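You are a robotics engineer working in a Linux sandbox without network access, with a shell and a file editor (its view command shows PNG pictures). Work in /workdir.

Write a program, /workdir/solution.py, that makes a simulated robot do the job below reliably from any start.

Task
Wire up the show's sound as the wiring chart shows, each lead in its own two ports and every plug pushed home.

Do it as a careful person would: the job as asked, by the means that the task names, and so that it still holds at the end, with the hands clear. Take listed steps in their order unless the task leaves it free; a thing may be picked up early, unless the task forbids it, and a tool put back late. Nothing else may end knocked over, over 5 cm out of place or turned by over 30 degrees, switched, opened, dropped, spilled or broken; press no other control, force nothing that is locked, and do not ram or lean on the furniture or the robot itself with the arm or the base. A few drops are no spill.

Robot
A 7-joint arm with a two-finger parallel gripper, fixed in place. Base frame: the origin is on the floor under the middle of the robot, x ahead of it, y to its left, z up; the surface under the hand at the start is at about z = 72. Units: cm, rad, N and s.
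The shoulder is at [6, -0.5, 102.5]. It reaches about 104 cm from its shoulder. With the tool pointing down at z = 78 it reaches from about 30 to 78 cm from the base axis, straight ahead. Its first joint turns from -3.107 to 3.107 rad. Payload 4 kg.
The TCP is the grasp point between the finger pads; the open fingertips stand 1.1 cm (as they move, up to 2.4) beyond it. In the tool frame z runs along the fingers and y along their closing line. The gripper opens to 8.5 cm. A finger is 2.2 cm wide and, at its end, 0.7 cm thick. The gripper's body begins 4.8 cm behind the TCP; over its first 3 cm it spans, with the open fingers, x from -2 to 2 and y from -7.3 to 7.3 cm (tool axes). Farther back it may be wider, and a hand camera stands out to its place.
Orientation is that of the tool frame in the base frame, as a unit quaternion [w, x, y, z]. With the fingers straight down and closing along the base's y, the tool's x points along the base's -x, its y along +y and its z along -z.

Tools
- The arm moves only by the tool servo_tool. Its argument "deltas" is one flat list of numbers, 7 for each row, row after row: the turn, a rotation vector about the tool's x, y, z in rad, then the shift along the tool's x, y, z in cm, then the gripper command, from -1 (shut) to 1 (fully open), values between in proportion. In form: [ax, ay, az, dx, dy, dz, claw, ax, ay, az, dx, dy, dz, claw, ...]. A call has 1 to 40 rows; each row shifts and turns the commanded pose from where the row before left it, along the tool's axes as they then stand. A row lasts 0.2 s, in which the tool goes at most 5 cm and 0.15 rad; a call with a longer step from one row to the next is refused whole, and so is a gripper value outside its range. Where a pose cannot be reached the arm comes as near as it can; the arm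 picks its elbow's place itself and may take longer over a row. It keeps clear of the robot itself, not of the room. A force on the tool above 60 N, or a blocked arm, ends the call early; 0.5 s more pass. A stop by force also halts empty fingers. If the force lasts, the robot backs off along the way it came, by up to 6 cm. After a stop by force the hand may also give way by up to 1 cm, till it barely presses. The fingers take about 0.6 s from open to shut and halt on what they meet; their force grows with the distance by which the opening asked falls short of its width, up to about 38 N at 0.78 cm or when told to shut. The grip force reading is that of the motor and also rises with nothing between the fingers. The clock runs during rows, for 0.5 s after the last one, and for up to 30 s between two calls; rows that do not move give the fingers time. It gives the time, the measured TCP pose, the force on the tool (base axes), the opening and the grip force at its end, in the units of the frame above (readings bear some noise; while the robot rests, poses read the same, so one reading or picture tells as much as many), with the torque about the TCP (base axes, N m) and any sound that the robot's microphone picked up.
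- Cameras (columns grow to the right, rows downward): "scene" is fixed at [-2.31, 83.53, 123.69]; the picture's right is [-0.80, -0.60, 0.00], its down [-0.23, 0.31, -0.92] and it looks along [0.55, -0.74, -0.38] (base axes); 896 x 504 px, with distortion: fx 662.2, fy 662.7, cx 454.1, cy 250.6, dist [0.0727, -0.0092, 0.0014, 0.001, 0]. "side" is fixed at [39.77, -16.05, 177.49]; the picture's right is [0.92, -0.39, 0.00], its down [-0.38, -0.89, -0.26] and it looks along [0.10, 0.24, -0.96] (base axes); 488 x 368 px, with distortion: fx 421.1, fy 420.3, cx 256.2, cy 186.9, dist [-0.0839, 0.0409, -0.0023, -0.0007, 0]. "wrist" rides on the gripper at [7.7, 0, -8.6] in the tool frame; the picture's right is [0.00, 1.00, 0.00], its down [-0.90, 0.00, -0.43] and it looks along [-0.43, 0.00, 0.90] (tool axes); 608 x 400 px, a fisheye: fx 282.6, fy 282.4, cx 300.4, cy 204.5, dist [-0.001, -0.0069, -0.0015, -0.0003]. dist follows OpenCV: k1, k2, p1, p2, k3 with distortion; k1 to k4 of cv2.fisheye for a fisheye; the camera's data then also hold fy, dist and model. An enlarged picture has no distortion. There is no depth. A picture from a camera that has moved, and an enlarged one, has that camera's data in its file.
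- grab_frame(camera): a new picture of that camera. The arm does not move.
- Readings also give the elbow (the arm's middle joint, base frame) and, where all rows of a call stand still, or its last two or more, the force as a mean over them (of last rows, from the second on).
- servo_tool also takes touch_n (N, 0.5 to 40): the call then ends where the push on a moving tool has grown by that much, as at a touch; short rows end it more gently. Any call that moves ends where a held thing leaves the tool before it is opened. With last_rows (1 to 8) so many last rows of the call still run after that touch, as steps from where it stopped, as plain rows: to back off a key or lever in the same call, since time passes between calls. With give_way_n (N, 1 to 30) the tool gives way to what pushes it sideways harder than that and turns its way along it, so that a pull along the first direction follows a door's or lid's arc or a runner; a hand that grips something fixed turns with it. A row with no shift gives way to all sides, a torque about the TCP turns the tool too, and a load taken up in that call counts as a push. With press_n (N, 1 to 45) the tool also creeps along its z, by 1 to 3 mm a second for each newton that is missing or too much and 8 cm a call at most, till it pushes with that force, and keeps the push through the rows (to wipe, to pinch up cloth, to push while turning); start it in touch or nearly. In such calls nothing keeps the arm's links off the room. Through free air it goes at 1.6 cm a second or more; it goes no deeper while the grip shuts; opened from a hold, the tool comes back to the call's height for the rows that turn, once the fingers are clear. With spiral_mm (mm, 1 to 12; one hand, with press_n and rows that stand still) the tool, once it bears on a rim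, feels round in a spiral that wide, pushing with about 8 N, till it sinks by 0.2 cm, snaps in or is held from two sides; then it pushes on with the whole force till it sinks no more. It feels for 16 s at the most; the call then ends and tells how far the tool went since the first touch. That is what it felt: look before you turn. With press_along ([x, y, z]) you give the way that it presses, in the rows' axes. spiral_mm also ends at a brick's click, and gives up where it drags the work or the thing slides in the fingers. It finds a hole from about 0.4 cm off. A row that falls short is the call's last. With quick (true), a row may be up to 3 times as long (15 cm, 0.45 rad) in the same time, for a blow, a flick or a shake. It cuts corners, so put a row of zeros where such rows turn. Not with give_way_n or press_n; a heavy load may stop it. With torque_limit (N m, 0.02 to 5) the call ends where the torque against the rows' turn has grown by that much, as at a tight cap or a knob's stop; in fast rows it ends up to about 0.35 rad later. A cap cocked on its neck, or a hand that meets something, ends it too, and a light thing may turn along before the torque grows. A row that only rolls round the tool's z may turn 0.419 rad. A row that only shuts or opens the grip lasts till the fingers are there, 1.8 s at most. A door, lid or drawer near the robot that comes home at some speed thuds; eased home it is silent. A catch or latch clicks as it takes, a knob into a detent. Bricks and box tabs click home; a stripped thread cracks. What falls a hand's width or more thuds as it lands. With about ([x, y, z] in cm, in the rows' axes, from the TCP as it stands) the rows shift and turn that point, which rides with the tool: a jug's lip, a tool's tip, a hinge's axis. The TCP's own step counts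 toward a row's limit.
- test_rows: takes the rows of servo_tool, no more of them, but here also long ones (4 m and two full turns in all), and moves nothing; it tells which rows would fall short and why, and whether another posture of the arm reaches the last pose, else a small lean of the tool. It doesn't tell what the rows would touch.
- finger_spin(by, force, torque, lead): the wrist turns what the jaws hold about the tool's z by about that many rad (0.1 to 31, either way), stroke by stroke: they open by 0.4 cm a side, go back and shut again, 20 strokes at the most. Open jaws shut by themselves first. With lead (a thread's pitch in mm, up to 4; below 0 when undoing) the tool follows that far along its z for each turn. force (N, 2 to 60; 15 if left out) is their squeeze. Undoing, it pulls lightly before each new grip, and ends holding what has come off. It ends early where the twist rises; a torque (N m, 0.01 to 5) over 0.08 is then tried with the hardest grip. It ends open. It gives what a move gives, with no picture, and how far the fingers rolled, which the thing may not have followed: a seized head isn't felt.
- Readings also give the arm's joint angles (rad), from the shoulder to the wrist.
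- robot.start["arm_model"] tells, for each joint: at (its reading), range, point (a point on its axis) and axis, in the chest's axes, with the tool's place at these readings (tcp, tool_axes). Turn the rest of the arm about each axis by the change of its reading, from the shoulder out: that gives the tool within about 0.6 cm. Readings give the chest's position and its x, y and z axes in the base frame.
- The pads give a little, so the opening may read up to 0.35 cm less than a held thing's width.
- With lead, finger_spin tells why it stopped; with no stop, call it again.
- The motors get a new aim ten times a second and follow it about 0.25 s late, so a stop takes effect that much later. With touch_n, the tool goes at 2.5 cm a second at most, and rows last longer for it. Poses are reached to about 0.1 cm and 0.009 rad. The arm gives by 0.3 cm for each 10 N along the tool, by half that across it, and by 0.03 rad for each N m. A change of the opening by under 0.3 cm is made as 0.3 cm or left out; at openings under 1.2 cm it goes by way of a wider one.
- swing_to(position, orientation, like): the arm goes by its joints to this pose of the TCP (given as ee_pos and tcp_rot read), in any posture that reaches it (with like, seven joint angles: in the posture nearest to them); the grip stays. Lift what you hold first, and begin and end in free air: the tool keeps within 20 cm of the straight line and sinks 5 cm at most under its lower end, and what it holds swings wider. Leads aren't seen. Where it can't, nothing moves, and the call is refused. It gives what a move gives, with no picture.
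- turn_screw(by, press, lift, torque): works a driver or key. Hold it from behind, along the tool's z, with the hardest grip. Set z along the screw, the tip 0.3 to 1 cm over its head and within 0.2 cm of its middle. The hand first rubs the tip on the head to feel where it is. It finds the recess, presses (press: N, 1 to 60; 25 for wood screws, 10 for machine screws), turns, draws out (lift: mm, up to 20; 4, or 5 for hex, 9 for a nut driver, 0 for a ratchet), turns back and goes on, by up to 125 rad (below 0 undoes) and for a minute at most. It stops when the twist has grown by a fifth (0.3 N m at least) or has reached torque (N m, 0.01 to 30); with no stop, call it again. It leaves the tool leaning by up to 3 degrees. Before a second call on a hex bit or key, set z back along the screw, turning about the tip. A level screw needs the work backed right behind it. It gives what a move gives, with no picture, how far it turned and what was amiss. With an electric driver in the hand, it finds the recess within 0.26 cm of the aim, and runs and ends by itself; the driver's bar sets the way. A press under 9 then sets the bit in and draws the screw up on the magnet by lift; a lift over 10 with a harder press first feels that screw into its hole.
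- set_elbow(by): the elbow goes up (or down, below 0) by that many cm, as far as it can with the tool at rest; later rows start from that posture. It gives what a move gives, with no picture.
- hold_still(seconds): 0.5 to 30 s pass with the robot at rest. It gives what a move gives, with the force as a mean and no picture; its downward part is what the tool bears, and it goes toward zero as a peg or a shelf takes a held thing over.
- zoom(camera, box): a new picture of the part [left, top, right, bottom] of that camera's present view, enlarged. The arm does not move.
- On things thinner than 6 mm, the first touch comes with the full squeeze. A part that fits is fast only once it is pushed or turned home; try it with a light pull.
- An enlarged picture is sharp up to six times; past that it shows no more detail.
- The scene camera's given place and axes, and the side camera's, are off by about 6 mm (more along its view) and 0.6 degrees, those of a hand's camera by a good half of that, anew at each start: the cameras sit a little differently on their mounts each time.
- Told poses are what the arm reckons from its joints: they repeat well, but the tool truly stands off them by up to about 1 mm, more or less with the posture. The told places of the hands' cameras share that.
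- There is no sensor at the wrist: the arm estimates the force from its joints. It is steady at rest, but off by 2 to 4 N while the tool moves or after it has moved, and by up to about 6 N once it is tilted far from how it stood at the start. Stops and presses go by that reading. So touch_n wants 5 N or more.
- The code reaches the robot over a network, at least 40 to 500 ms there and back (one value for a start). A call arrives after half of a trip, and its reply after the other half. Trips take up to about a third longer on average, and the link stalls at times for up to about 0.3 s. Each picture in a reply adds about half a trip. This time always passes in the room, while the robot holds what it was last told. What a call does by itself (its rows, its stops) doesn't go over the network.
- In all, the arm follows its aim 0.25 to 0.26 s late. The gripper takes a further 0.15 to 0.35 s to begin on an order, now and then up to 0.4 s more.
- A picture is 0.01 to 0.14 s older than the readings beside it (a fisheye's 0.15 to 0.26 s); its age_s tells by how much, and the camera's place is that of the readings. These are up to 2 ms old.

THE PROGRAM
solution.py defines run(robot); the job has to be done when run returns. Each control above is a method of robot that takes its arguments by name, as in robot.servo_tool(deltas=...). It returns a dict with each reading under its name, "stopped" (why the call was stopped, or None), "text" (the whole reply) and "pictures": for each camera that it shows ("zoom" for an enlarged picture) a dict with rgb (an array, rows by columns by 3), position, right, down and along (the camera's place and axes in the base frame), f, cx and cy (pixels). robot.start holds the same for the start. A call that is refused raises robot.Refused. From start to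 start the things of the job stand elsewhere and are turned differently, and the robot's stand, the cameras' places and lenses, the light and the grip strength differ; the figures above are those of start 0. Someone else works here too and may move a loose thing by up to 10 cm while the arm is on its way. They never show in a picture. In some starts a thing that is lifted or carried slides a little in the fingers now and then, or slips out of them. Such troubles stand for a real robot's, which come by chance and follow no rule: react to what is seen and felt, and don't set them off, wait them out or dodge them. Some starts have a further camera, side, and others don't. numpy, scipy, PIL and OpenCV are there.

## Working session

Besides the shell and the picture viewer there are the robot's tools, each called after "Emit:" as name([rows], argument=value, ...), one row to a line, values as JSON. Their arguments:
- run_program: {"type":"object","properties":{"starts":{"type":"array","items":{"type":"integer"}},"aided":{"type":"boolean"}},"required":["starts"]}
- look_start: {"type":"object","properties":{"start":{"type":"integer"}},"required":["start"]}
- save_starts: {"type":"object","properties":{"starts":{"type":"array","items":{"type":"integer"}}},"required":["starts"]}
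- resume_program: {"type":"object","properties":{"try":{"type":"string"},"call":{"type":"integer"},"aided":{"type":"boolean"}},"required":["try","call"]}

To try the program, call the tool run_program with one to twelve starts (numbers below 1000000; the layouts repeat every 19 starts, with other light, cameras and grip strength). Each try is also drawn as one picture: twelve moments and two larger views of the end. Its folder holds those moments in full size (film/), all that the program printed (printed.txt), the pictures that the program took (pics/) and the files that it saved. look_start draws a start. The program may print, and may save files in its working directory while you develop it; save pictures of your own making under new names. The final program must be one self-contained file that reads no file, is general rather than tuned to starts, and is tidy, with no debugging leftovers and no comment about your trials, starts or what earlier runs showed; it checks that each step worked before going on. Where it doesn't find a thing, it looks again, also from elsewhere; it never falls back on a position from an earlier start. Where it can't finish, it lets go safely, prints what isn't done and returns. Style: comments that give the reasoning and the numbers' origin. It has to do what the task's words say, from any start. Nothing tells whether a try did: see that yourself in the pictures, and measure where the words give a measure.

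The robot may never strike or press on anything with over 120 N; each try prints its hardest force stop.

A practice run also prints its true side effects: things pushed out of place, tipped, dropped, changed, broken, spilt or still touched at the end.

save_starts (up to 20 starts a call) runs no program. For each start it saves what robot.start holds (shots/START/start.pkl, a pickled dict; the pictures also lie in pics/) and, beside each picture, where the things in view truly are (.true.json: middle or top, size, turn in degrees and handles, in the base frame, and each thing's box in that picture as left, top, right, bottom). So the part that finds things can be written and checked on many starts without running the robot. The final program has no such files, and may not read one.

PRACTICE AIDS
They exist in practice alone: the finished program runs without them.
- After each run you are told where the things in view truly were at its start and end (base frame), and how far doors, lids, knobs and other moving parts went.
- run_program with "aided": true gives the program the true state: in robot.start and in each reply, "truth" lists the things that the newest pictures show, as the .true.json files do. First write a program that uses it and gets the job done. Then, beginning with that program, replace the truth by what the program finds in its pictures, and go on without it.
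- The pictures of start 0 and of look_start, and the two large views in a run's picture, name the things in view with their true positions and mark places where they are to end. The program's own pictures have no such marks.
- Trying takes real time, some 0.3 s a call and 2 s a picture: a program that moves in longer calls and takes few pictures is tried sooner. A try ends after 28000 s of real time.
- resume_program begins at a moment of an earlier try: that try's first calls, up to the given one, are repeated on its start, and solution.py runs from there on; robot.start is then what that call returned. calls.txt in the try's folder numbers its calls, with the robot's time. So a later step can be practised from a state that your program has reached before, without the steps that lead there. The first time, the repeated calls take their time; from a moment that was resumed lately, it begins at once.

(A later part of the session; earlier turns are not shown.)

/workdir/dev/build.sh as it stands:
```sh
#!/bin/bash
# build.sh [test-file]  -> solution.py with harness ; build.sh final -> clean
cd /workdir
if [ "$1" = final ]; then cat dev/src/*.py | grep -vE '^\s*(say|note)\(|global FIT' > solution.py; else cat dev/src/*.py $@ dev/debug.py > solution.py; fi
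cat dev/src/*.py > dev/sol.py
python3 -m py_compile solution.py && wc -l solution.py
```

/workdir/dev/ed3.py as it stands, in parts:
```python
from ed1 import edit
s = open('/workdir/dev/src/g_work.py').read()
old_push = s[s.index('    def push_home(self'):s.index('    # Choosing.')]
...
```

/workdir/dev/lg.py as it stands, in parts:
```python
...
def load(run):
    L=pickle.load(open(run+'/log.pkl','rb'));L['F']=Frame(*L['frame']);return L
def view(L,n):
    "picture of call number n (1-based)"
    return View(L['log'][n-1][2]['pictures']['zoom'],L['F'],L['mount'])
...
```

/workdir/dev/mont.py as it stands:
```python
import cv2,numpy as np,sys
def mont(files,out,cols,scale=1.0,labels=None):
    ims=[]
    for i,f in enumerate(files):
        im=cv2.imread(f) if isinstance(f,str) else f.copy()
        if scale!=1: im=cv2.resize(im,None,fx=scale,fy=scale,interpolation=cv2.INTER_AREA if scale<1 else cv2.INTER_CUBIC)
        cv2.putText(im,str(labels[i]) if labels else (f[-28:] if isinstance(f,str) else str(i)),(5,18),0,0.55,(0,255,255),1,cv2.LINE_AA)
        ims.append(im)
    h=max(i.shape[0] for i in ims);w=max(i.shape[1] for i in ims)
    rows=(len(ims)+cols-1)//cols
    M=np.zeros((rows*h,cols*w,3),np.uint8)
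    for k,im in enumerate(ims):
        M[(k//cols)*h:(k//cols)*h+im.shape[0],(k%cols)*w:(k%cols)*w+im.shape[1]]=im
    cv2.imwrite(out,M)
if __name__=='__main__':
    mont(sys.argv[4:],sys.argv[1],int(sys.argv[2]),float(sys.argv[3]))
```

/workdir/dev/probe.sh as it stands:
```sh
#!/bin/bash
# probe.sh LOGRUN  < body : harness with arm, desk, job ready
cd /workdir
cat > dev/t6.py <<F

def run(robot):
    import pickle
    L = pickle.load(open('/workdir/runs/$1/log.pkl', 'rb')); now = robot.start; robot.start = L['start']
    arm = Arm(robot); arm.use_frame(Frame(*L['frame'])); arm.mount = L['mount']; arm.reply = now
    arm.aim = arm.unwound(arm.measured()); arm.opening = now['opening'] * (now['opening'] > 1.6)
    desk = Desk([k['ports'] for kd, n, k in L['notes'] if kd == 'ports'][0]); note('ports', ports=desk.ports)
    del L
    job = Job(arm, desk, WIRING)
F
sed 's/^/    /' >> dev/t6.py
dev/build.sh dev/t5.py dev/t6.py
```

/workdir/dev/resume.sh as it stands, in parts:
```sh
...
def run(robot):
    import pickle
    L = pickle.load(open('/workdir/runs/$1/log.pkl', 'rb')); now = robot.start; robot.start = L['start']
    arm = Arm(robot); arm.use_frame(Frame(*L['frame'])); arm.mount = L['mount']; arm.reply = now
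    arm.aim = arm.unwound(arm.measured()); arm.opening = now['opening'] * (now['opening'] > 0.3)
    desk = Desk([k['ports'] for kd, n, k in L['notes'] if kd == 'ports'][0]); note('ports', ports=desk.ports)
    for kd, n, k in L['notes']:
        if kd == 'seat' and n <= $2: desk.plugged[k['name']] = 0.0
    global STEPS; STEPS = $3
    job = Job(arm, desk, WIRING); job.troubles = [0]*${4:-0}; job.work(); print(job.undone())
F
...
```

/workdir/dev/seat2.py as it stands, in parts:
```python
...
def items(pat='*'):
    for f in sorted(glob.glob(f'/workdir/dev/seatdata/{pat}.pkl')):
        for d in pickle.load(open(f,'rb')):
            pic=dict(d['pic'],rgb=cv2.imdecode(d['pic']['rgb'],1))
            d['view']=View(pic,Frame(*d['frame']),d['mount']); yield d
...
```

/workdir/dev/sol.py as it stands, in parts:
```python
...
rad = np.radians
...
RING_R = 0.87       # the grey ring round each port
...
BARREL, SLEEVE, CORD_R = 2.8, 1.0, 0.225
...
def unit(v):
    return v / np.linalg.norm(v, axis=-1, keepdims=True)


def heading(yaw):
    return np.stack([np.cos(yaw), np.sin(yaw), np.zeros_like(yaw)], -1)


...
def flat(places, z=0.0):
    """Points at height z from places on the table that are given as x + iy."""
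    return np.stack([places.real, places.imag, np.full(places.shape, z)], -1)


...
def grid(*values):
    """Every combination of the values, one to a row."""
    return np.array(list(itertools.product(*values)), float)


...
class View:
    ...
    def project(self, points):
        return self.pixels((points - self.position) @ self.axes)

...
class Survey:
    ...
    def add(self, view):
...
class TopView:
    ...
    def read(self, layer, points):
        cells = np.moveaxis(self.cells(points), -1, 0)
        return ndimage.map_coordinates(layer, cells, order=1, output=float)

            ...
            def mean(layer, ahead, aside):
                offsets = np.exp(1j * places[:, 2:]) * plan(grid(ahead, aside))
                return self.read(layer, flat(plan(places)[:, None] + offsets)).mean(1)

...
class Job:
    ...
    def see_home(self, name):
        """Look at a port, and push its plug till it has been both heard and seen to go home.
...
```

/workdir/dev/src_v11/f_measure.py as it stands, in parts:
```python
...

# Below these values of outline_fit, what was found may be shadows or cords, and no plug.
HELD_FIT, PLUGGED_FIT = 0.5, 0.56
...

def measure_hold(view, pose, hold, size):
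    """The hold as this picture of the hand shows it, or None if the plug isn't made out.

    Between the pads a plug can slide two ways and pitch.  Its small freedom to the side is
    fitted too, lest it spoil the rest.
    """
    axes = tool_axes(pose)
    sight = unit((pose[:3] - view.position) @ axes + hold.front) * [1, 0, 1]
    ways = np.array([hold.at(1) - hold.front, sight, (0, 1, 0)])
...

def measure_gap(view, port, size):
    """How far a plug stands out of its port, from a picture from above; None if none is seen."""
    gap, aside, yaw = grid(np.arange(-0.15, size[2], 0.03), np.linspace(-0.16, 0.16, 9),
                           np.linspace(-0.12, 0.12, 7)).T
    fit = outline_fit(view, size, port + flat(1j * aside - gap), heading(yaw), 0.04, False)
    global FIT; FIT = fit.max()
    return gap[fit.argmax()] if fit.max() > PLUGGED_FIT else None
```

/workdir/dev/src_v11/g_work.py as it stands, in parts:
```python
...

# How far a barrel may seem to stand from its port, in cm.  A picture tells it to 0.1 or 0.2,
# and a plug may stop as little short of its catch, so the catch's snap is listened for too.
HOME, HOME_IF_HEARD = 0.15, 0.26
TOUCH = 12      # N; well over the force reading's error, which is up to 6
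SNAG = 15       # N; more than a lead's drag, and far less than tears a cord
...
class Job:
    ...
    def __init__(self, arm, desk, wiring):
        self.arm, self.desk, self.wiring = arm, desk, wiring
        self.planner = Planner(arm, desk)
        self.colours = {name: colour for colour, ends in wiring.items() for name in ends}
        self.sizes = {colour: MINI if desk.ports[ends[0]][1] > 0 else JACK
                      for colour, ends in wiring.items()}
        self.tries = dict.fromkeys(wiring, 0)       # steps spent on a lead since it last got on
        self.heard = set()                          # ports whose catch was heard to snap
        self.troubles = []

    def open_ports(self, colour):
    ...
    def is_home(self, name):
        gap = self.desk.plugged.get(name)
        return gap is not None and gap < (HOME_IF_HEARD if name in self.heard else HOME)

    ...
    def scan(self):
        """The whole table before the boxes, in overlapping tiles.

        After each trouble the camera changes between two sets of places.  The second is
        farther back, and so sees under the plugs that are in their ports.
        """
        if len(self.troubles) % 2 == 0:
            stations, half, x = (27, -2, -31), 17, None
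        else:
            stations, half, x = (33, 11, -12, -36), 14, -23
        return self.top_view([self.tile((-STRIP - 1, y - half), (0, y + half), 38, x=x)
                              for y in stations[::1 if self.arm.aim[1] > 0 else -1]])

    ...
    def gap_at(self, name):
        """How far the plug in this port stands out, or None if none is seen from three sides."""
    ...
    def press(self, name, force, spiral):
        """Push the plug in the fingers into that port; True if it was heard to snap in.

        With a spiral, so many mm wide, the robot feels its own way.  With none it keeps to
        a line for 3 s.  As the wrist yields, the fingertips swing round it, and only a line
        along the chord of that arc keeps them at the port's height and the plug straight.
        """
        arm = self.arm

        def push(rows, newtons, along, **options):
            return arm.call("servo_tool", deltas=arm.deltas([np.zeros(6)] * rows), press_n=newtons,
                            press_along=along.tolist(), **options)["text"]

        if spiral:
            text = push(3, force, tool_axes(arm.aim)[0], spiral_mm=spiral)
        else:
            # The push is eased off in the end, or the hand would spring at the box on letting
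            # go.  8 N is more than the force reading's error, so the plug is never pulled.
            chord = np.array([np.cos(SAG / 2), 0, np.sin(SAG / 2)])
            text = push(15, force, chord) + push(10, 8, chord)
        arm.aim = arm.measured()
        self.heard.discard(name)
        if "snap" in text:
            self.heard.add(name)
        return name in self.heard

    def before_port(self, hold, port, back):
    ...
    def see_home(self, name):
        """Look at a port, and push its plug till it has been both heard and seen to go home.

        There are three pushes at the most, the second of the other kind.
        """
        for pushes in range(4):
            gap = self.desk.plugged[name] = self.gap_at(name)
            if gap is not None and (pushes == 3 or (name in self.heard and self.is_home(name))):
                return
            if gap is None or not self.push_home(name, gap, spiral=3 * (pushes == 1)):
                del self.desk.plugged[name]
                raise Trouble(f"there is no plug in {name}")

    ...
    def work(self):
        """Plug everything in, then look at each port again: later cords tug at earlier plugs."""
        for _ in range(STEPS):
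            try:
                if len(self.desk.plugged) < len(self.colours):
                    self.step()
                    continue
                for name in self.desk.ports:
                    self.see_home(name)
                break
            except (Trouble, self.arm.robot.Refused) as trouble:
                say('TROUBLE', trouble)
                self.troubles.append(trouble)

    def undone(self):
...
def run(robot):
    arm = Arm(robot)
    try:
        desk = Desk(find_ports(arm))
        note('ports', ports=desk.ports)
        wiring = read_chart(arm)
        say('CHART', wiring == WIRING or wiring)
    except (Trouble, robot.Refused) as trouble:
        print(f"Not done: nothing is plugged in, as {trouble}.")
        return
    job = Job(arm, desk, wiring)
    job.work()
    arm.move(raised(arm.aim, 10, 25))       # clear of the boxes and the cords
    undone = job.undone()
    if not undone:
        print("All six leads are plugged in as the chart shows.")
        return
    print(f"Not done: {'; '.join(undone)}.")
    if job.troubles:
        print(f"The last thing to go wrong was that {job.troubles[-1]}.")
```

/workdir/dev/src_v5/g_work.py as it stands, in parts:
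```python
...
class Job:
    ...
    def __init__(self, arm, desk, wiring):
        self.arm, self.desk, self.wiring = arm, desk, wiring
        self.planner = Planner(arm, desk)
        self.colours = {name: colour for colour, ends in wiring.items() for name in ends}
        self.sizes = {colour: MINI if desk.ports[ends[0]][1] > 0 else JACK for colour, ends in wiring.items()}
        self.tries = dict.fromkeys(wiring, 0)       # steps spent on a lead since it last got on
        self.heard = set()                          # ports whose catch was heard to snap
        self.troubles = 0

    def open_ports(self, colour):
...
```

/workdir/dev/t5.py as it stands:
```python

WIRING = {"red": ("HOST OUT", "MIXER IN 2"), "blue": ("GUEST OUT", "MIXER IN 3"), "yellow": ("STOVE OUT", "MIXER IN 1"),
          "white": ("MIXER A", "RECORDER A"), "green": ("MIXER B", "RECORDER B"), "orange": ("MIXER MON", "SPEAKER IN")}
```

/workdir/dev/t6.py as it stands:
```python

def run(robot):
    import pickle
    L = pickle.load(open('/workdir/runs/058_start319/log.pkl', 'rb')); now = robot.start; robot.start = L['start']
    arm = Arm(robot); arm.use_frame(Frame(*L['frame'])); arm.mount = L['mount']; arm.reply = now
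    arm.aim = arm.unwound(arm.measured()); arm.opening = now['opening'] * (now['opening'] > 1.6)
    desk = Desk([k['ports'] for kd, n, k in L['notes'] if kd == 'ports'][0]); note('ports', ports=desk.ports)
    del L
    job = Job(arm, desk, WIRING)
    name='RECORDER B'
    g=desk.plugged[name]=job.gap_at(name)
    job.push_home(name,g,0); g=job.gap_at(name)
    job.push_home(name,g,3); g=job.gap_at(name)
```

```bash
cd /workdir && python3 - <<'E'
p='dev/src/f_measure.py';s=open(p).read()
a=s.index('# Below these values');b=s.index('def measure_hold')
s=s[:a]+'''# Below these fits, what was found may be shadows or cords, and no plug or ring.
HELD_FIT, PLUGGED_FIT, RING_FIT = 0.5, 0.56, 0.35


def edge_steps(view, places, axes, width, outline):
    """The change of colour across an outline, from width cm outside it to as far inside.

    There is one guess for each of places and axes.  outline(out) gives its points, moved out
    by that much: along the axis, to the side and towards the eye.
    """
    to_eye = view.position - places
    side = unit(np.cross(axes, to_eye))
    basis = np.stack([axes, side, np.cross(side, axes)], 1)
    blur = 0.7 * width * view.f[0] / np.linalg.norm(to_eye[0])
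    picture = cv2.GaussianBlur(view.rgb.astype(np.float32), (0, 0), blur)

    def colours(out):
        px = view.project(places[:, None] + outline(out) @ basis).astype(np.float32)
        return cv2.remap(picture, px, None, cv2.INTER_LINEAR, borderMode=cv2.BORDER_REPLICATE)

    return colours(-width) - colours(width)


def outline_fit(view, size, fronts, axes, width, with_pin):
    """How well the outline of a plug lies on edges of the picture, from 0 to 1.

    fronts are guesses at the middle of the barrel's front.
    """
    r, pin_r, pin = size

    def rim(ahead, radius, degrees):
        arc = radius * heading(rad(degrees))[:, :2]
        return np.column_stack([np.full(len(degrees), ahead), arc])

    def outline(out):
        # The barrel's rear is rounded off.  The pads hide the sides but for their front end.
        sides = np.linspace(-0.55 if with_pin else -2.3, -0.1, 5)
        parts = [rim(out, r, np.linspace(35, 145, 10)),
                 rim(-BARREL - out, 0.88 * r, np.linspace(50, 130, 10)),
                 grid(sides, (-r - out, r + out), [0])]
        if with_pin:
            parts += [grid(np.linspace(0.6, pin - 0.35, 3), (-pin_r - out, pin_r + out), [0]),
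                      grid([pin + out], np.linspace(-0.35, 0.35, 6) * pin_r, [0]),
                      rim(out, r, -np.array([30, 40, 50, 58, 122, 130, 140, 150]))]
        return np.concatenate(parts)

    step = np.linalg.norm(edge_steps(view, fronts, axes, width, outline), axis=-1)
    edge = step / (step + 20)       # saturates, so that no single glint decides
    if with_pin:
        # The far half of the front rim is an edge of its own only to an eye well ahead of it.
        ahead = ((view.position - fronts) * axes).sum(-1, keepdims=True)
        shows = np.clip(ahead / 0.6 - 1, 0, 1)
        edge[:, -8:] = shows * edge[:, -8:] + (1 - shows) * 0.3
    return edge.mean(1)


'''+s[b:]
a=s.index('def measure_gap')
s=s[:a]+'''def ring_place(view, port, radius):
    """Where this picture from above has the port, by its ring on either side of a barrel."""
    wing = np.linspace(-1, 1, 9) * np.arccos((radius + 0.06) / RING_R)
    side, up = heading(np.r_[wing, wing + np.pi])[:, :2].T

    def outline(out):
        # The ring is seen nearly edge on, so at its top and bottom "out" lies along the axis.
        return np.column_stack([out * up, (RING_R + out) * side, RING_R * up])

    places = port + grid(np.linspace(-0.3, 0.3, 61), np.linspace(-0.3, 0.3, 31), [0])
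    lighter = edge_steps(view, places, heading(np.zeros(len(places))), 0.025, outline).mean(-1)
    fit = (lighter / (np.abs(lighter) + 10)).mean(1)
    return places[fit.argmax()] if fit.max() > RING_FIT else port


def measure_gap(view, port, size):
    """How far a plug stands out of its port, from a picture from above; None if none is seen.

    The camera's place is off by as much as the gaps that matter, 0.1 to 0.2 cm.  Measured from
    the ring in the same picture, a gap is good to 0.04.
    """
    ring = ring_place(view, port, size[0])
    gap, aside, yaw = grid(np.arange(-0.1, size[2], 0.02), np.linspace(-0.12, 0.12, 7),
                           np.linspace(-0.12, 0.12, 7)).T
    fit = outline_fit(view, size, ring + flat(1j * aside - gap), heading(yaw), 0.04, False)
    global FIT; FIT = fit.max()
    return gap[fit.argmax()] if fit.max() > PLUGGED_FIT else None
'''
open(p,'w').write(s)

p='dev/src/g_work.py';s=open(p).read()
def rep(a,b):
    global s
    assert s.count(a)==1,a
    s=s.replace(a,b)
rep('''# How far a barrel may seem to stand from its port, in cm.  A picture tells it to 0.1 or 0.2,
# and a plug may stop as little short of its catch, so the catch's snap is listened for too.
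HOME, HOME_IF_HEARD = 0.15, 0.26
''','''# Gaps between barrel and port, in cm.  FLUSH is just over the error of measure_gap.  A port's
# catch snaps at about CATCH, and a plug that rubs in its hole may stick there.
FLUSH, CATCH = 0.05, 0.17
''')
rep('''gap < (HOME_IF_HEARD if name in self.heard else HOME)''','''gap < (CATCH if name in self.heard else FLUSH)''')
rep('''        self.heard.discard(name)
        if "snap" in text:
            self.heard.add(name)
        return name in self.heard
''','''        if "snap" in text:
            self.heard.add(name)
        return "snap" in text
''')
rep('''        """Look at a port, and push its plug till it has been both heard and seen to go home.

        There are three pushes at the most, the second of the other kind.
        """
        for pushes in range(4):
            gap = self.desk.plugged[name] = self.gap_at(name)
            if gap is not None and (pushes == 3 or (name in self.heard and self.is_home(name))):
                return
''','''        """Look at a port, and push its plug till it is seen to be flush.

        One whose catch wasn't heard gets a push in any case.  There are three pushes at the
        most, the second of the other kind.
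        """
        for pushes in range(4):
            gap = self.desk.plugged[name] = self.gap_at(name)
            if gap is None or gap > CATCH:
                self.heard.discard(name)        # it has come out of its catch since
            sure = pushes > 0 or name in self.heard
            if gap is not None and (pushes == 3 or (sure and gap < FLUSH)):
                return
''')
open(p,'w').write(s)
E
dev/build.sh dev/t5.py; cd dev; cat > seat7.py <<'E'
from seat2 import *
O=pickle.load(open('/workdir/dev/seat5.pkl','rb'));t0=time.time()
for o,d in zip(O,items()):
    o['new']=measure_gap(d['view'],d['port'],d['size']);o['newfit']=sol.FIT
print((time.time()-t0)/len(O))
pickle.dump(O,open('/workdir/dev/seat7.pkl','wb'))
np.set_printoptions(precision=3)
for o in O:
    if (o['new'] is None)!=(o['fit']<=0.56) or (o['new'] is not None and abs(o['new']-o['gap']-o['ring'][0])>0.07):print('DIFF',o['run'],o['call'],o['name'],o['gap'],o['fit'],o['new'],o['newfit'],o['rf'])
g=np.array([o['new'] for o in O if o['new'] is not None]);print(np.unique(g[g<0.3].round(2),return_counts=True))
print('fit plug',np.percentile([o['newfit'] for o in O if o['new'] is not None],[0,1,5,50]),'none',np.percentile([o['newfit'] for o in O if o['new'] is None],[50,95,99,100]))
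print('ring fit all',np.percentile([o['rf'] for o in O],[0,1,5,50]))
for o in O:
    if o['new'] is not None and 0.045<o['new']<0.2:print(o['run'],o['call'],o['name'],o['heard'],round(o['new'],2),round(o['rear'],3))
E
python3 seat7.py
```

```text
2083 solution.py
0.056412770075229546
(array([-0.04, -0.02,  0.  ,  0.02,  0.04,  0.06,  0.08,  0.1 ,  0.12,  0.14,  0.16,  0.18,  0.22,  0.26]), array([107,  12, 652, 603,  29,   4,   3,   1,   2,   1,   1,   2,   1,   1]))
fit plug [0.624 0.643 0.675 0.784] none [0.304 0.383 0.51  0.554]
ring fit all [0.375 0.548 0.573 0.66 ]
022_start18 172 STOVE OUT True 0.08 0.09
022_start21 83 RECORDER B True 0.16 0.18
022_start21 93 RECORDER B False 0.14 0.16
022_start21 376 HOST OUT True 0.08 0.125
022_start30 185 STOVE OUT True 0.12 0.14
022_start30 274 MIXER IN 1 True 0.06 0.06
022_start5 402 MIXER IN 2 True 0.12 0.125
023_start20 272 MIXER MON True 0.06 0.085
026_start20 169 MIXER MON None 0.06 0.09
028_start39 550 MIXER A True 0.06 0.09
033_start150 235 RECORDER A False 0.18 0.22
036_start142 13 RECORDER A True 0.08 0.11
036_start142 60 RECORDER A False 0.18 0.205
059_start319 3 RECORDER B None 0.1 0.135
```

```bash
cd /workdir && dev/probe.sh 058_start316 <<'E'
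name='MIXER MON'
job.heard.add(name); desk.plugged[name]=None; desk.plugged['MIXER B']=0.0
job.see_home(name); print(desk.plugged, job.heard, job.is_home(name))
E
```

```text
2095 solution.py
```

Emit:
resume_program(try="056_start316", call=451)

```text
start 316: the program ran to its end; ended at 901 s after 15 calls; force stops 0; side effects: none; picture: runs/060_start316/film.png
truly, at the start (base frame, cm): red lead middle [71.3, -29.0, 72.3]; red plug middle [57.2, -34.6, 72.6], turned 81.0 degrees; red plug middle [59.0, -37.9, 72.6], turned 100.0 degrees; blue lead middle [56.3, -20.2, 70.6]; blue plug middle [41.6, -23.3, 72.6], turned 113.0 degrees; blue plug middle [43.3, -26.9, 72.6], turned 115.0 degrees; yellow lead middle [63.0, -45.7, 72.3]; yellow plug middle [49.3, -41.4, 72.6], turned -111.0 degrees; yellow plug middle [47.7, -44.9, 72.6], turned 54.0 degrees; white lead middle [12.2, -22.8, 72.3]; white plug middle [28.1, -23.6, 72.7], turned -94.0 degrees; white plug middle [27.5, -27.3, 72.7], turned -96.0 degrees; green lead middle [19.4, -43.2, 72.3]; green plug middle [35.3, -43.1, 72.7], turned 67.0 degrees; green plug middle [34.8, -46.8, 72.7], turned -90.0 degrees; orange lead middle [18.9, -31.6, 72.3]
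truly, at the end (base frame, cm): red lead middle [61.4, -36.1, 74.1]; red plug middle [75.5, -47.3, 76.0], turned 180.0 degrees; red plug middle [46.9, -47.3, 76.0], turned 4.0 degrees; blue lead middle [63.6, -29.8, 73.5]; blue plug middle [67.5, -47.3, 76.0], turned -180.0 degrees; blue plug middle [45.6, -27.4, 72.6], turned 83.0 degrees; yellow lead middle [57.4, -33.4, 73.4]; yellow plug middle [59.5, -47.3, 76.0], turned 1.0 degrees; yellow plug middle [51.3, -47.3, 76.0], turned 178.0 degrees; white lead middle [20.3, -31.0, 73.6]; white plug middle [19.2, -48.1, 76.0], turned -180.0 degrees; white plug middle [37.3, -31.4, 72.7], turned -87.0 degrees; green lead middle [22.7, -34.2, 73.6]; green plug middle [14.4, -48.1, 76.0], turned -1.0 degrees; green plug middle [32.1, -48.1, 76.0], turned -145.0 degrees; orange lead middle [15.7, -35.2, 74.4]
{'MIXER B': 0.0, 'MIXER MON': np.float64(1.3877787807814457e-17)} {'MIXER MON'} True
```

```bash
cd /workdir && cut -c1-260 runs/060_start316/debug.txt | grep -E "GAP|AGAIN|press"; python3 dev/mont.py dev/chk/o4.png 3 0.7 runs/060_start316/pics/*_zoom.png
```

```text
GAP MIXER MON 0.14 0.8441488
  #8 servo t=888/18 [ -1.06 -12.01   4.12] [ 0. 16. -2.] F[-29.   6.   1.] o=1.45 q=[-0.9  0.7  0.3  1.9 -0.1  0.4 -0.5] {'press_n': 45} stops so far: 2 | stopped in row 15: the arm was blocked (hand on something outside); the commanded pose is now the measure
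  #9 servo t=891/22 [ -1.05 -12.     4.12] [ 0. 15. -2.] F[-8.  1.  1.] o=1.45 q=[-0.9  0.7  0.3  1.9 -0.1  0.4 -0.5] {'press_n': 8} stops so far: 2
AGAIN MIXER MON 0.14 0 True [-8.  1.  1.]
GAP MIXER MON 0.0 0.8020326
```

View /workdir/dev/chk/o4.png

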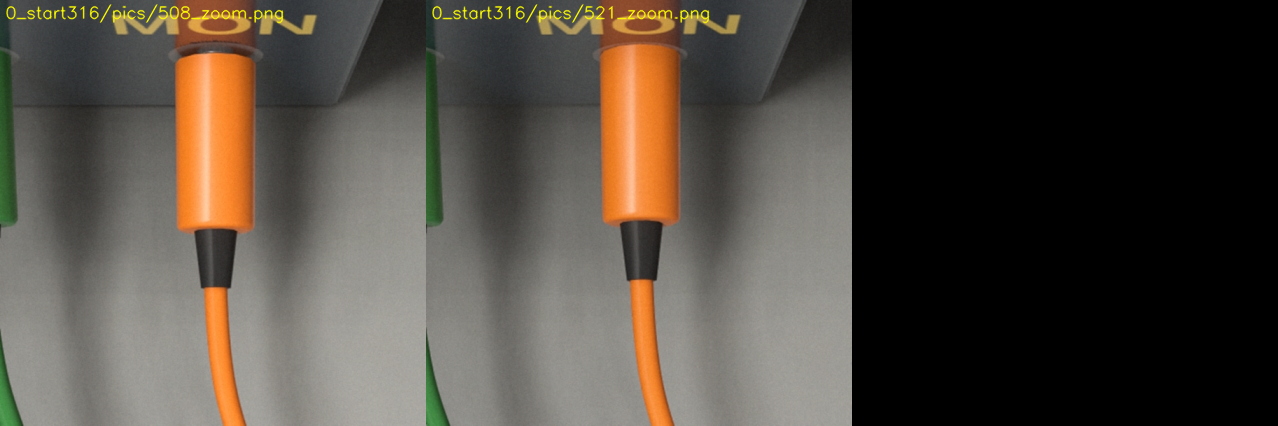

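```bash
cd /workdir && python3 - <<'E'
p='dev/src/g_work.py';s=open(p).read()
def rep(a,b):
    global s
    assert s.count(a)==1,a
    s=s.replace(a,b)
rep("        self.troubles = []\n","        self.troubles = 0\n")
rep("if len(self.troubles) % 2 == 0:","if self.troubles % 2 == 0:")
rep("                self.troubles.append(trouble)\n","                print(f\"A step did not work: {trouble}.\")\n                self.troubles += 1\n")
rep('''    if not undone:
        print("All six leads are plugged in as the chart shows.")
        return
    print(f"Not done: {'; '.join(undone)}.")
    if job.troubles:
        print(f"The last thing to go wrong was that {job.troubles[-1]}.")''','''    if undone:
        print(f"Not done: {'; '.join(undone)}.")
    else:
        print("All six leads are plugged in as the chart shows.")''')
open(p,'w').write(s)
E
sed -i 's/job.troubles = \[0\]\*${4:-0}/job.troubles = ${4:-0}/' dev/resume.sh
dev/build.sh final; cp solution.py dev/final_v3.py; cp -r dev/src dev/src_v12; diff dev/final_v2.py solution.py; awk 'length>100' solution.py; python3 -m pyflakes solution.py 2>/dev/null
```

```text
2014 solution.py
1403,1404c1403,1404
< # Below these values of outline_fit, what was found may be shadows or cords, and no plug.
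< HELD_FIT, PLUGGED_FIT = 0.5, 0.56
---
> # Below these fits, what was found may be shadows or cords, and no plug or ring.
> HELD_FIT, PLUGGED_FIT, RING_FIT = 0.5, 0.56, 0.35
1407,1408c1407,1408
< def outline_fit(view, size, fronts, axes, width, with_pin):
<     """How well the outline of a plug lies on edges of the picture, from 0 to 1.
---
> def edge_steps(view, places, axes, width, outline):
>     """The change of colour across an outline, from width cm outside it to as far inside.
1410,1411c1410,1411
<     There is one guess for each of fronts (the middle of the barrel's front) and axes.
<     Colours are compared across the outline, width cm to either side of it.
---
>     There is one guess for each of places and axes.  outline(out) gives its points, moved out
>     by that much: along the axis, to the side and towards the eye.
1413,1414c1413
<     r, pin_r, pin = size
<     to_eye = view.position - fronts
---
>     to_eye = view.position - places
1419a1419,1432
>     def colours(out):
>         px = view.project(places[:, None] + outline(out) @ basis).astype(np.float32)
>         return cv2.remap(picture, px, None, cv2.INTER_LINEAR, borderMode=cv2.BORDER_REPLICATE)
> 
>     return colours(-width) - colours(width)
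> 
> 
> def outline_fit(view, size, fronts, axes, width, with_pin):
>     """How well the outline of a plug lies on edges of the picture, from 0 to 1.
> 
>     fronts are guesses at the middle of the barrel's front.
>     """
>     r, pin_r, pin = size
> 
1424c1437
<     def colours(out):
---
>     def outline(out):
1434,1435c1447
<         px = view.project(fronts[:, None] + np.concatenate(parts) @ basis).astype(np.float32)
<         return cv2.remap(picture, px, None, cv2.INTER_LINEAR, borderMode=cv2.BORDER_REPLICATE)
---
>         return np.concatenate(parts)
1437c1449
<     step = np.linalg.norm(colours(width) - colours(-width), axis=-1)
---
>     step = np.linalg.norm(edge_steps(view, fronts, axes, width, outline), axis=-1)
1441c1453,1454
<         shows = np.clip((to_eye * axes).sum(-1, keepdims=True) / 0.6 - 1, 0, 1)
---
>         ahead = ((view.position - fronts) * axes).sum(-1, keepdims=True)
>         shows = np.clip(ahead / 0.6 - 1, 0, 1)
1478a1492,1506
> def ring_place(view, port, radius):
>     """Where this picture from above has the port, by its ring on either side of a barrel."""
>     wing = np.linspace(-1, 1, 9) * np.arccos((radius + 0.06) / RING_R)
>     side, up = heading(np.r_[wing, wing + np.pi])[:, :2].T
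> 
>     def outline(out):
>         # The ring is seen nearly edge on, so at its top and bottom "out" lies along the axis.
>         return np.column_stack([out * up, (RING_R + out) * side, RING_R * up])
> 
>     places = port + grid(np.linspace(-0.3, 0.3, 61), np.linspace(-0.3, 0.3, 31), [0])
>     lighter = edge_steps(view, places, heading(np.zeros(len(places))), 0.025, outline).mean(-1)
>     fit = (lighter / (np.abs(lighter) + 10)).mean(1)
>     return places[fit.argmax()] if fit.max() > RING_FIT else port
> 
> 
1480,1481c1508,1514
<     """How far a plug stands out of its port, from a picture from above; None if none is seen."""
<     gap, aside, yaw = grid(np.arange(-0.15, size[2], 0.03), np.linspace(-0.16, 0.16, 9),
---
>     """How far a plug stands out of its port, from a picture from above; None if none is seen.
> 
>     The camera's place is off by as much as the gaps that matter, 0.1 to 0.2 cm.  Measured from
>     the ring in the same picture, a gap is good to 0.04.
>     """
>     ring = ring_place(view, port, size[0])
>     gap, aside, yaw = grid(np.arange(-0.1, size[2], 0.02), np.linspace(-0.12, 0.12, 7),
1483c1516
<     fit = outline_fit(view, size, port + flat(1j * aside - gap), heading(yaw), 0.04, False)
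---
>     fit = outline_fit(view, size, ring + flat(1j * aside - gap), heading(yaw), 0.04, False)
1489,1491c1522,1524
< # How far a barrel may seem to stand from its port, in cm.  A picture tells it to 0.1 or 0.2,
< # and a plug may stop as little short of its catch, so the catch's snap is listened for too.
< HOME, HOME_IF_HEARD = 0.15, 0.26
---
> # Gaps between barrel and port, in cm.  FLUSH is just over the error of measure_gap.  A port's
> # catch snaps at about CATCH, and a plug that rubs in its hole may stick there.
> FLUSH, CATCH = 0.05, 0.17
1513c1546
<         self.troubles = []
---
>         self.troubles = 0
1528c1561
<         return gap is not None and gap < (HOME_IF_HEARD if name in self.heard else HOME)
---
>         return gap is not None and gap < (CATCH if name in self.heard else FLUSH)
1606c1639
<         if len(self.troubles) % 2 == 0:
---
>         if self.troubles % 2 == 0:
1765d1797
<         self.heard.discard(name)
1768c1800
<         return name in self.heard
---
>         return "snap" in text
1862c1894
<         """Look at a port, and push its plug till it has been both heard and seen to go home.
---
>         """Look at a port, and push its plug till it is seen to be flush.
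1864c1896,1897
<         There are three pushes at the most, the second of the other kind.
---
>         One whose catch wasn't heard gets a push in any case.  There are three pushes at the
>         most, the second of the other kind.
1868c1901,1904
<             if gap is not None and (pushes == 3 or (name in self.heard and self.is_home(name))):
---
>             if gap is None or gap > CATCH:
>                 self.heard.discard(name)        # it has come out of its catch since
>             sure = pushes > 0 or name in self.heard
>             if gap is not None and (pushes == 3 or (sure and gap < FLUSH)):
1953c1989,1990
<                 self.troubles.append(trouble)
---
>                 print(f"A step did not work: {trouble}.")
>                 self.troubles += 1
1974c2011,2013
<     if not undone:
---
>     if undone:
>         print(f"Not done: {'; '.join(undone)}.")
>     else:
1976,1979d2014
<         return
<     print(f"Not done: {'; '.join(undone)}.")
<     if job.troubles:
<         print(f"The last thing to go wrong was that {job.troubles[-1]}.")
```

Emit:
run_program(starts=[400,401,402,403,404,405,406,407,408])

```text
start 400: the program ran to its end; ended at 984 s after 615 calls; force stops 0; side effects: none; picture: runs/061_start400/film.png
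truly, at the start (base frame, cm): red lead middle [45.2, 68.8, 72.5]; red plug middle [37.6, 55.4, 72.6], turned -108.0 degrees; red plug middle [39.4, 55.7, 72.6], turned -140.0 degrees; blue lead middle [28.6, 58.6, 72.2]; blue plug middle [34.4, 44.7, 72.6], turned -150.0 degrees; blue plug middle [37.7, 46.6, 72.6], turned -150.0 degrees; yellow lead middle [42.7, 60.3, 72.3]; yellow plug middle [47.4, 45.9, 72.6], turned 30.0 degrees; yellow plug middle [50.7, 47.4, 72.6], turned 179.0 degrees; white lead middle [34.5, 18.8, 72.3]; white plug middle [29.9, 34.0, 72.7], turned 173.0 degrees; white plug middle [33.6, 34.6, 72.7], turned 16.0 degrees; green lead middle [45.7, 12.6, 72.4]; green plug middle [48.5, 28.4, 72.7], turned 172.0 degrees; green plug middle [51.9, 26.8, 72.7], turned 166.0 degrees; orange lead middle [44.0, 19.0, 72.3]
truly, at the end (base frame, cm): red lead middle [39.7, 60.8, 74.6]; red plug middle [52.3, 46.9, 76.0], turned 90.0 degrees; red plug middle [52.3, 75.5, 76.0], turned 90.0 degrees; blue lead middle [40.5, 55.0, 74.2]; blue plug middle [52.3, 67.5, 76.0], turned -90.0 degrees; blue plug middle [52.3, 42.5, 76.0], turned -91.0 degrees; yellow lead middle [38.3, 56.9, 73.9]; yellow plug middle [52.3, 59.5, 76.0], turned -91.0 degrees; yellow plug middle [52.3, 51.3, 76.0], turned -112.0 degrees; white lead middle [39.0, 27.8, 73.9]; white plug middle [53.1, 19.2, 76.0], turned 89.0 degrees; white plug middle [53.1, 36.5, 76.0], turned 89.0 degrees; green lead middle [43.8, 18.1, 73.8]; green plug middle [53.1, 14.4, 76.0], turned 89.0 degrees; green plug middle [53.1, 32.1, 76.0], turned -78.0 degrees; orange lead middle [44.3, 13.7, 74.1]
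A step did not work: a finger came down on something.
A step did not work: it found no way there; nothing moved.
All six leads are plugged in as the chart shows.

start 401: the program ran to its end; ended at 955 s after 688 calls; force stops 0; side effects: none; picture: runs/061_start401/film.png
truly, at the start (base frame, cm): red lead middle [63.2, -41.0, 72.3]; red plug middle [48.5, -37.2, 72.6], turned 45.0 degrees; red plug middle [48.1, -41.0, 72.6], turned 64.0 degrees; blue lead middle [58.8, -28.2, 72.3]; blue plug middle [43.7, -29.6, 72.6], turned 100.0 degrees; blue plug middle [44.5, -33.3, 72.6], turned 101.0 degrees; yellow lead middle [65.9, -50.4, 72.3]; yellow plug middle [51.8, -46.4, 72.6], turned -105.0 degrees; yellow plug middle [50.6, -49.9, 72.6], turned 59.0 degrees; white lead middle [12.5, -25.8, 71.4]; white plug middle [28.1, -29.0, 72.7], turned -111.0 degrees; white plug middle [26.7, -32.6, 72.7], turned -111.0 degrees; green lead middle [24.3, -50.5, 72.3]; green plug middle [38.5, -47.4, 72.7], turned 110.0 degrees; green plug middle [40.2, -50.8, 72.7], turned -60.0 degrees; orange lead middle [10.3, -46.0, 72.3]
truly, at the end (base frame, cm): red lead middle [61.4, -41.1, 74.2]; red plug middle [75.5, -52.3, 76.0], turned -180.0 degrees; red plug middle [46.9, -52.3, 76.0], turned 178.0 degrees; blue lead middle [55.1, -40.3, 74.0]; blue plug middle [67.5, -52.3, 76.0], turned 179.0 degrees; blue plug middle [42.5, -52.3, 76.0], turned 0.0 degrees; yellow lead middle [59.5, -39.6, 73.5]; yellow plug middle [59.5, -52.3, 76.0], turned 2.0 degrees; yellow plug middle [51.3, -52.3, 76.0], turned 6.0 degrees; white lead middle [25.2, -41.5, 75.1]; white plug middle [36.5, -53.1, 76.0], turned -180.0 degrees; white plug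 middle [19.2, -53.1, 76.0], turned 180.0 degrees; green lead middle [22.8, -39.9, 73.6]; green plug middle [14.4, -53.1, 76.0], turned -5.0 degrees; green plug middle [32.1, -53.1, 76.0], turned -161.0 degrees; orange lead middle [16.3, -39.6, 74.7]
A step did not work: no orange plug is seen.
A step did not work: no white plug is seen.
A step did not work: the fingers are 0.25 cm apart, not 1.40.
All six leads are plugged in as the chart shows.

start 402: the program ran to its end; ended at 1104 s after 600 calls; force stops 0; side effects: none; picture: runs/061_start402/film.png
truly, at the start (base frame, cm): red lead middle [65.5, -29.2, 72.4]; red plug middle [50.5, -26.7, 72.6], turned 96.0 degrees; red plug middle [51.2, -31.9, 72.6], turned -80.0 degrees; blue lead middle [60.5, -27.1, 72.4]; blue plug middle [46.9, -20.3, 72.6], turned -116.0 degrees; blue plug middle [46.1, -23.8, 72.6], turned -110.0 degrees; yellow lead middle [67.8, -40.9, 72.3]; yellow plug middle [53.6, -37.8, 72.6], turned -104.0 degrees; yellow plug middle [52.4, -41.4, 72.6], turned 61.0 degrees; white lead middle [7.0, -19.9, 72.4]; white plug middle [23.3, -19.6, 72.7], turned -164.0 degrees; white plug middle [22.2, -23.0, 72.7], turned 113.0 degrees; green lead middle [18.3, -38.1, 72.3]; green plug middle [34.2, -37.9, 72.7], turned 67.0 degrees; green plug middle [33.8, -41.7, 72.7], turned -90.0 degrees; orange lead middle [17.3, -20.8, 72.3]
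truly, at the end (base frame, cm): red lead middle [61.0, -31.4, 74.2]; red plug middle [46.9, -42.3, 76.0], turned 1.0 degrees; red plug middle [75.5, -42.3, 76.0], turned 0.0 degrees; blue lead middle [55.2, -30.4, 73.8]; blue plug middle [67.5, -42.3, 76.0], turned 12.0 degrees; blue plug middle [42.5, -42.3, 76.0], turned 179.0 degrees; yellow lead middle [54.7, -28.0, 74.0]; yellow plug middle [59.5, -42.3, 76.0], turned 9.0 degrees; yellow plug middle [51.3, -42.3, 76.0], turned 13.0 degrees; white lead middle [24.8, -30.1, 74.6]; white plug middle [19.2, -43.1, 76.0], turned -179.0 degrees; white plug middle [36.5, -43.1, 76.0], turned -179.0 degrees; green lead middle [24.2, -30.8, 74.4]; green plug middle [14.4, -43.1, 76.0], turned -2.0 degrees; green plug middle [32.1, -43.1, 76.0], turned -4.0 degrees; orange lead middle [17.4, -30.0, 73.9]
A step did not work: a finger came down on something.
All six leads are plugged in as the chart shows.

start 403: the program ran to its end; ended at 1014 s after 649 calls; force stops 0; side effects: none; picture: runs/061_start403/film.png
truly, at the start (base frame, cm): red lead middle [53.0, -37.8, 72.4]; red plug middle [38.8, -34.0, 72.6], turned -51.0 degrees; red plug middle [37.9, -37.7, 72.6], turned 72.0 degrees; blue lead middle [60.3, -21.2, 72.3]; blue plug middle [45.5, -24.4, 72.6], turned 101.0 degrees; blue plug middle [46.8, -28.0, 72.6], turned 63.0 degrees; yellow lead middle [66.2, -32.8, 72.3]; yellow plug middle [51.2, -34.9, 72.6], turned -74.0 degrees; yellow plug middle [52.2, -38.5, 72.6], turned 62.0 degrees; white lead middle [19.3, -24.0, 72.3]; white plug middle [34.2, -20.0, 72.7], turned 99.0 degrees; white plug middle [35.3, -23.6, 72.7], turned -69.0 degrees; green lead middle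 [10.7, -38.4, 72.4]; green plug middle [26.6, -38.5, 72.7], turned 91.0 degrees; green plug middle [26.0, -41.9, 72.7], turned 84.0 degrees; orange lead middle [7.1, -35.9, 72.7]
truly, at the end (base frame, cm): red lead middle [65.1, -38.3, 73.9]; red plug middle [75.5, -42.3, 76.0], turned 179.0 degrees; red plug middle [46.9, -42.3, 76.0], turned -1.0 degrees; blue lead middle [55.3, -30.4, 73.9]; blue plug middle [67.5, -42.3, 76.0], turned 176.0 degrees; blue plug middle [42.5, -42.3, 76.0], turned 2.0 degrees; yellow lead middle [54.1, -28.1, 73.7]; yellow plug middle [59.5, -42.3, 76.0], turned 178.0 degrees; yellow plug middle [51.3, -42.3, 76.0], turned 1.0 degrees; white lead middle [27.6, -29.1, 73.8]; white plug middle [19.2, -43.1, 76.0], turned -178.0 degrees; white plug middle [36.5, -43.1, 76.0], turned -141.0 degrees; green lead middle [19.0, -33.4, 73.6]; green plug middle [14.4, -43.1, 76.0], turned 0.0 degrees; green plug middle [32.1, -43.1, 76.0], turned 0.0 degrees; orange lead middle [13.5, -34.9, 74.1]
A step did not work: the pin did not find the hole.
A step did not work: the pin did not find the hole.
All six leads are plugged in as the chart shows.

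start 404: the program ran to its end; ended at 952 s after 640 calls; force stops 0; side effects: none; picture: runs/061_start404/film.png
truly, at the start (base frame, cm): red lead middle [20.7, 48.4, 72.3]; red plug middle [32.6, 38.2, 72.6], turned 56.0 degrees; red plug middle [33.4, 41.5, 72.6], turned 66.0 degrees; blue lead middle [28.1, 38.2, 72.3]; blue plug middle [37.3, 30.4, 72.6], turned -174.0 degrees; blue plug middle [41.0, 31.3, 72.6], turned 177.0 degrees; yellow lead middle [34.9, 46.6, 72.3]; yellow plug middle [45.3, 35.9, 72.6], turned 71.0 degrees; yellow plug middle [47.7, 38.3, 72.6], turned -136.0 degrees; white lead middle [47.2, 7.4, 72.3]; white plug middle [36.3, 19.0, 72.7], turned -158.0 degrees; white plug middle [39.3, 21.2, 72.7], turned 43.0 degrees; green lead middle [65.1, 20.3, 72.3]; green plug middle [52.0, 28.5, 72.7], turned -127.0 degrees; green plug middle [53.8, 31.8, 72.7], turned 64.0 degrees; orange lead middle [61.8, 11.4, 72.3]
truly, at the end (base frame, cm): red lead middle [26.9, 42.8, 74.1]; red plug middle [46.2, 41.9, 76.0], turned 136.0 degrees; red plug middle [26.0, 62.1, 76.0], turned 140.0 degrees; blue lead middle [32.8, 39.3, 74.0]; blue plug middle [31.7, 56.4, 76.0], turned -53.0 degrees; blue plug middle [49.3, 38.8, 76.0], turned -46.0 degrees; yellow lead middle [29.4, 39.1, 73.6]; yellow plug middle [37.3, 50.8, 76.0], turned 138.0 degrees; yellow plug middle [43.1, 45.0, 76.0], turned -46.0 degrees; white lead middle [51.0, 18.3, 73.7]; white plug middle [66.4, 22.9, 76.0], turned 119.0 degrees; white plug middle [54.2, 35.1, 76.0], turned 132.0 degrees; green lead middle [53.4, 16.3, 74.1]; green plug middle [69.8, 19.5, 76.0], turned 134.0 degrees; green plug middle [57.3, 32.0, 76.0], turned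 129.0 degrees; orange lead middle [60.2, 11.7, 74.0]
A step did not work: no orange plug is seen.
All six leads are plugged in as the chart shows.

start 405: the program ran to its end; ended at 841 s after 565 calls; force stops 0; side effects: none; picture: runs/061_start405/film.png
truly, at the start (base frame, cm): red lead middle [58.6, -34.6, 72.3]; red plug middle [43.6, -35.4, 72.6], turned -81.0 degrees; red plug middle [44.1, -39.2, 72.6], turned -81.0 degrees; blue lead middle [73.5, -24.2, 72.3]; blue plug middle [59.1, -19.4, 72.6], turned 69.0 degrees; blue plug middle [58.4, -23.1, 72.6], turned 31.0 degrees; yellow lead middle [70.7, -34.0, 72.3]; yellow plug middle [55.6, -35.3, 72.6], turned -70.0 degrees; yellow plug middle [56.4, -39.0, 72.6], turned 65.0 degrees; white lead middle [11.8, -30.7, 72.5]; white plug middle [24.6, -21.3, 72.7], turned -67.0 degrees; white plug middle [27.1, -25.5, 72.7], turned -62.0 degrees; green lead middle [13.5, -38.6, 72.3]; green plug middle [29.3, -36.8, 72.7], turned 63.0 degrees; green plug middle [29.3, -40.5, 72.7], turned -78.0 degrees; orange lead middle [23.0, -29.4, 72.3]
truly, at the end (base frame, cm): red lead middle [66.3, -31.9, 74.2]; red plug middle [80.5, -42.3, 76.0], turned 180.0 degrees; red plug middle [51.9, -42.3, 76.0], turned 174.0 degrees; blue lead middle [60.3, -30.2, 73.8]; blue plug middle [72.5, -42.3, 76.0], turned 179.0 degrees; blue plug middle [47.5, -42.3, 76.0], turned 179.0 degrees; yellow lead middle [60.4, -28.7, 73.9]; yellow plug middle [64.5, -42.3, 76.0], turned 8.0 degrees; yellow plug middle [56.3, -42.3, 76.0], turned 4.0 degrees; white lead middle [29.9, -30.3, 74.1]; white plug middle [24.2, -43.1, 76.0], turned -9.0 degrees; white plug middle [41.5, -43.1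, 76.0], turned 0.0 degrees; green lead middle [28.3, -29.3, 73.8]; green plug middle [19.4, -43.1, 76.0], turned -164.0 degrees; green plug middle [37.1, -43.1, 76.0], turned -68.0 degrees; orange lead middle [21.9, -30.7, 74.5]
All six leads are plugged in as the chart shows.

start 406: the program ran to its end; ended at 1017 s after 702 calls; force stops 0; side effects: none; picture: runs/061_start406/film.png
truly, at the start (base frame, cm): red lead middle [64.3, -28.2, 72.3]; red plug middle [49.1, -28.2, 72.6], turned -38.0 degrees; red plug middle [49.6, -32.0, 72.6], turned 75.0 degrees; blue lead middle [77.1, -16.4, 71.8]; blue plug middle [62.8, -21.2, 72.6], turned 117.0 degrees; blue plug middle [64.5, -24.6, 72.6], turned 117.0 degrees; yellow lead middle [71.9, -34.4, 72.3]; yellow plug middle [56.8, -36.1, 72.6], turned -68.0 degrees; yellow plug middle [57.7, -39.8, 72.6], turned 69.0 degrees; white lead middle [21.7, -21.5, 72.5]; white plug middle [37.4, -18.2, 72.7], turned -82.0 degrees; white plug middle [37.4, -21.7, 72.7], turned -85.0 degrees; green lead middle [15.1, -41.1, 72.3]; green plug middle [29.9, -37.8, 72.7], turned 102.0 degrees; green plug middle [31.2, -41.4, 72.7], turned -66.0 degrees; orange lead middle [24.9, -25.0, 72.4]
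truly, at the end (base frame, cm): red lead middle [66.3, -31.2, 74.1]; red plug middle [80.5, -42.3, 76.0], turned 180.0 degrees; red plug middle [52.0, -42.3, 76.0], turned 9.0 degrees; blue lead middle [60.1, -30.3, 74.2]; blue plug middle [72.5, -42.3, 76.0], turned -180.0 degrees; blue plug middle [47.5, -42.3, 76.0], turned 178.0 degrees; yellow lead middle [59.5, -28.2, 73.5]; yellow plug middle [64.5, -42.3, 76.0], turned 4.0 degrees; yellow plug middle [56.3, -42.3, 76.0], turned 172.0 degrees; white lead middle [32.7, -28.0, 73.8]; white plug middle [41.5, -43.1, 76.0], turned -176.0 degrees; white plug middle [24.2, -43.1, 76.0], turned -2.0 degrees; green lead middle [28.1, -29.2, 73.6]; green plug middle [19.4, -43.1, 76.0], turned -177.0 degrees; green plug middle [37.1, -43.1, 76.0], turned -177.0 degrees; orange lead middle [20.5, -30.2, 73.6]
A step did not work: it found no way there; nothing moved.
All six leads are plugged in as the chart shows.

start 407: the program ran to its end; ended at 1334 s after 684 calls; force stops 0; side effects: none; picture: runs/061_start407/film.png
truly, at the start (base frame, cm): red lead middle [44.0, 62.0, 72.4]; red plug middle [38.7, 47.4, 72.6], turned -162.0 degrees; red plug middle [43.8, 47.1, 72.6], turned -87.0 degrees; blue lead middle [28.0, 60.9, 72.2]; blue plug middle [31.1, 46.0, 72.6], turned -161.0 degrees; blue plug middle [34.7, 47.3, 72.6], turned -161.0 degrees; yellow lead middle [42.5, 49.4, 72.3]; yellow plug middle [48.2, 35.3, 72.6], turned 33.0 degrees; yellow plug middle [51.4, 37.2, 72.6], turned 50.0 degrees; white lead middle [28.5, 12.7, 72.3]; white plug middle [30.4, 28.4, 72.7], turned 102.0 degrees; white plug middle [33.7, 27.7, 72.7], turned -8.0 degrees; green lead middle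 [45.5, -1.2, 72.3]; green plug middle [46.4, 14.7, 72.7], turned 145.0 degrees; green plug middle [50.1, 14.1, 72.7], turned 1.0 degrees; orange lead middle [36.7, 10.8, 72.3]
truly, at the end (base frame, cm): red lead middle [41.1, 51.0, 74.3]; red plug middle [52.3, 65.5, 76.0], turned -92.0 degrees; red plug middle [52.3, 36.9, 76.0], turned -96.0 degrees; blue lead middle [40.1, 45.5, 73.9]; blue plug middle [52.3, 57.5, 76.0], turned -92.0 degrees; blue plug middle [52.3, 32.5, 76.0], turned 93.0 degrees; yellow lead middle [38.1, 44.8, 73.8]; yellow plug middle [52.3, 49.5, 76.0], turned 102.0 degrees; yellow plug middle [52.3, 41.3, 76.0], turned 100.0 degrees; white lead middle [39.1, 17.5, 73.8]; white plug middle [53.1, 9.2, 76.0], turned -87.0 degrees; white plug middle [53.1, 26.5, 76.0], turned 89.0 degrees; green lead middle [39.1, 13.5, 73.8]; green plug middle [53.1, 4.4, 76.0], turned -88.0 degrees; green plug middle [53.1, 22.1, 76.0], turned 89.0 degrees; orange lead middle [40.0, 5.6, 73.8]
A step did not work: something is caught between a finger and the barrel.
All six leads are plugged in as the chart shows.

start 408: the program ran to its end; ended at 854 s after 577 calls; force stops 0; side effects: none; picture: runs/061_start408/film.png
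truly, at the start (base frame, cm): red lead middle [53.9, 41.6, 72.3]; red plug middle [48.5, 27.4, 72.6], turned 114.0 degrees; red plug middle [52.2, 26.5, 72.6], turned 145.0 degrees; blue lead middle [45.8, 46.2, 72.3]; blue plug middle [39.8, 32.4, 72.6], turned 155.0 degrees; blue plug middle [43.4, 31.3, 72.6], turned 117.0 degrees; yellow lead middle [60.8, 41.2, 72.3]; yellow plug middle [56.8, 27.4, 72.6], turned -20.0 degrees; yellow plug middle [60.2, 25.9, 72.6], turned 145.0 degrees; white lead middle [38.1, 0.8, 72.3]; white plug middle [38.5, 16.7, 72.7], turned 1.0 degrees; white plug middle [42.2, 16.2, 72.7], turned -2.0 degrees; green lead middle [59.4, 0.2, 72.5]; green plug middle [57.8, 16.2, 72.7], turned -176.0 degrees; green plug middle [62.4, 15.7, 72.7], turned 177.0 degrees; orange lead middle [56.7, -3.0, 72.4]
truly, at the end (base frame, cm): red lead middle [51.0, 41.0, 74.4]; red plug middle [62.3, 55.5, 76.0], turned -90.0 degrees; red plug middle [62.3, 26.9, 76.0], turned -91.0 degrees; blue lead middle [50.0, 35.6, 74.0]; blue plug middle [62.3, 47.5, 76.0], turned 101.0 degrees; blue plug middle [62.3, 22.5, 76.0], turned 90.0 degrees; yellow lead middle [48.0, 35.7, 73.9]; yellow plug middle [62.3, 39.5, 76.0], turned 91.0 degrees; yellow plug middle [62.3, 31.3, 76.0], turned -91.0 degrees; white lead middle [49.0, 7.8, 73.8]; white plug middle [63.1, -0.8, 76.0], turned -51.0 degrees; white plug middle [63.1, 16.5, 76.0], turned 82.0 degrees; green lead middle [53.8, -1.8, 73.8]; green plug middle [63.1, -5.6, 76.0], turned 89.0 degrees; green plug middle [63.1, 12.1, 76.0], turned -85.0 degrees; orange lead middle [57.4, -9.1, 73.8]
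A step did not work: seen from close by, the plug can't be taken.
All six leads are plugged in as the chart shows.
```

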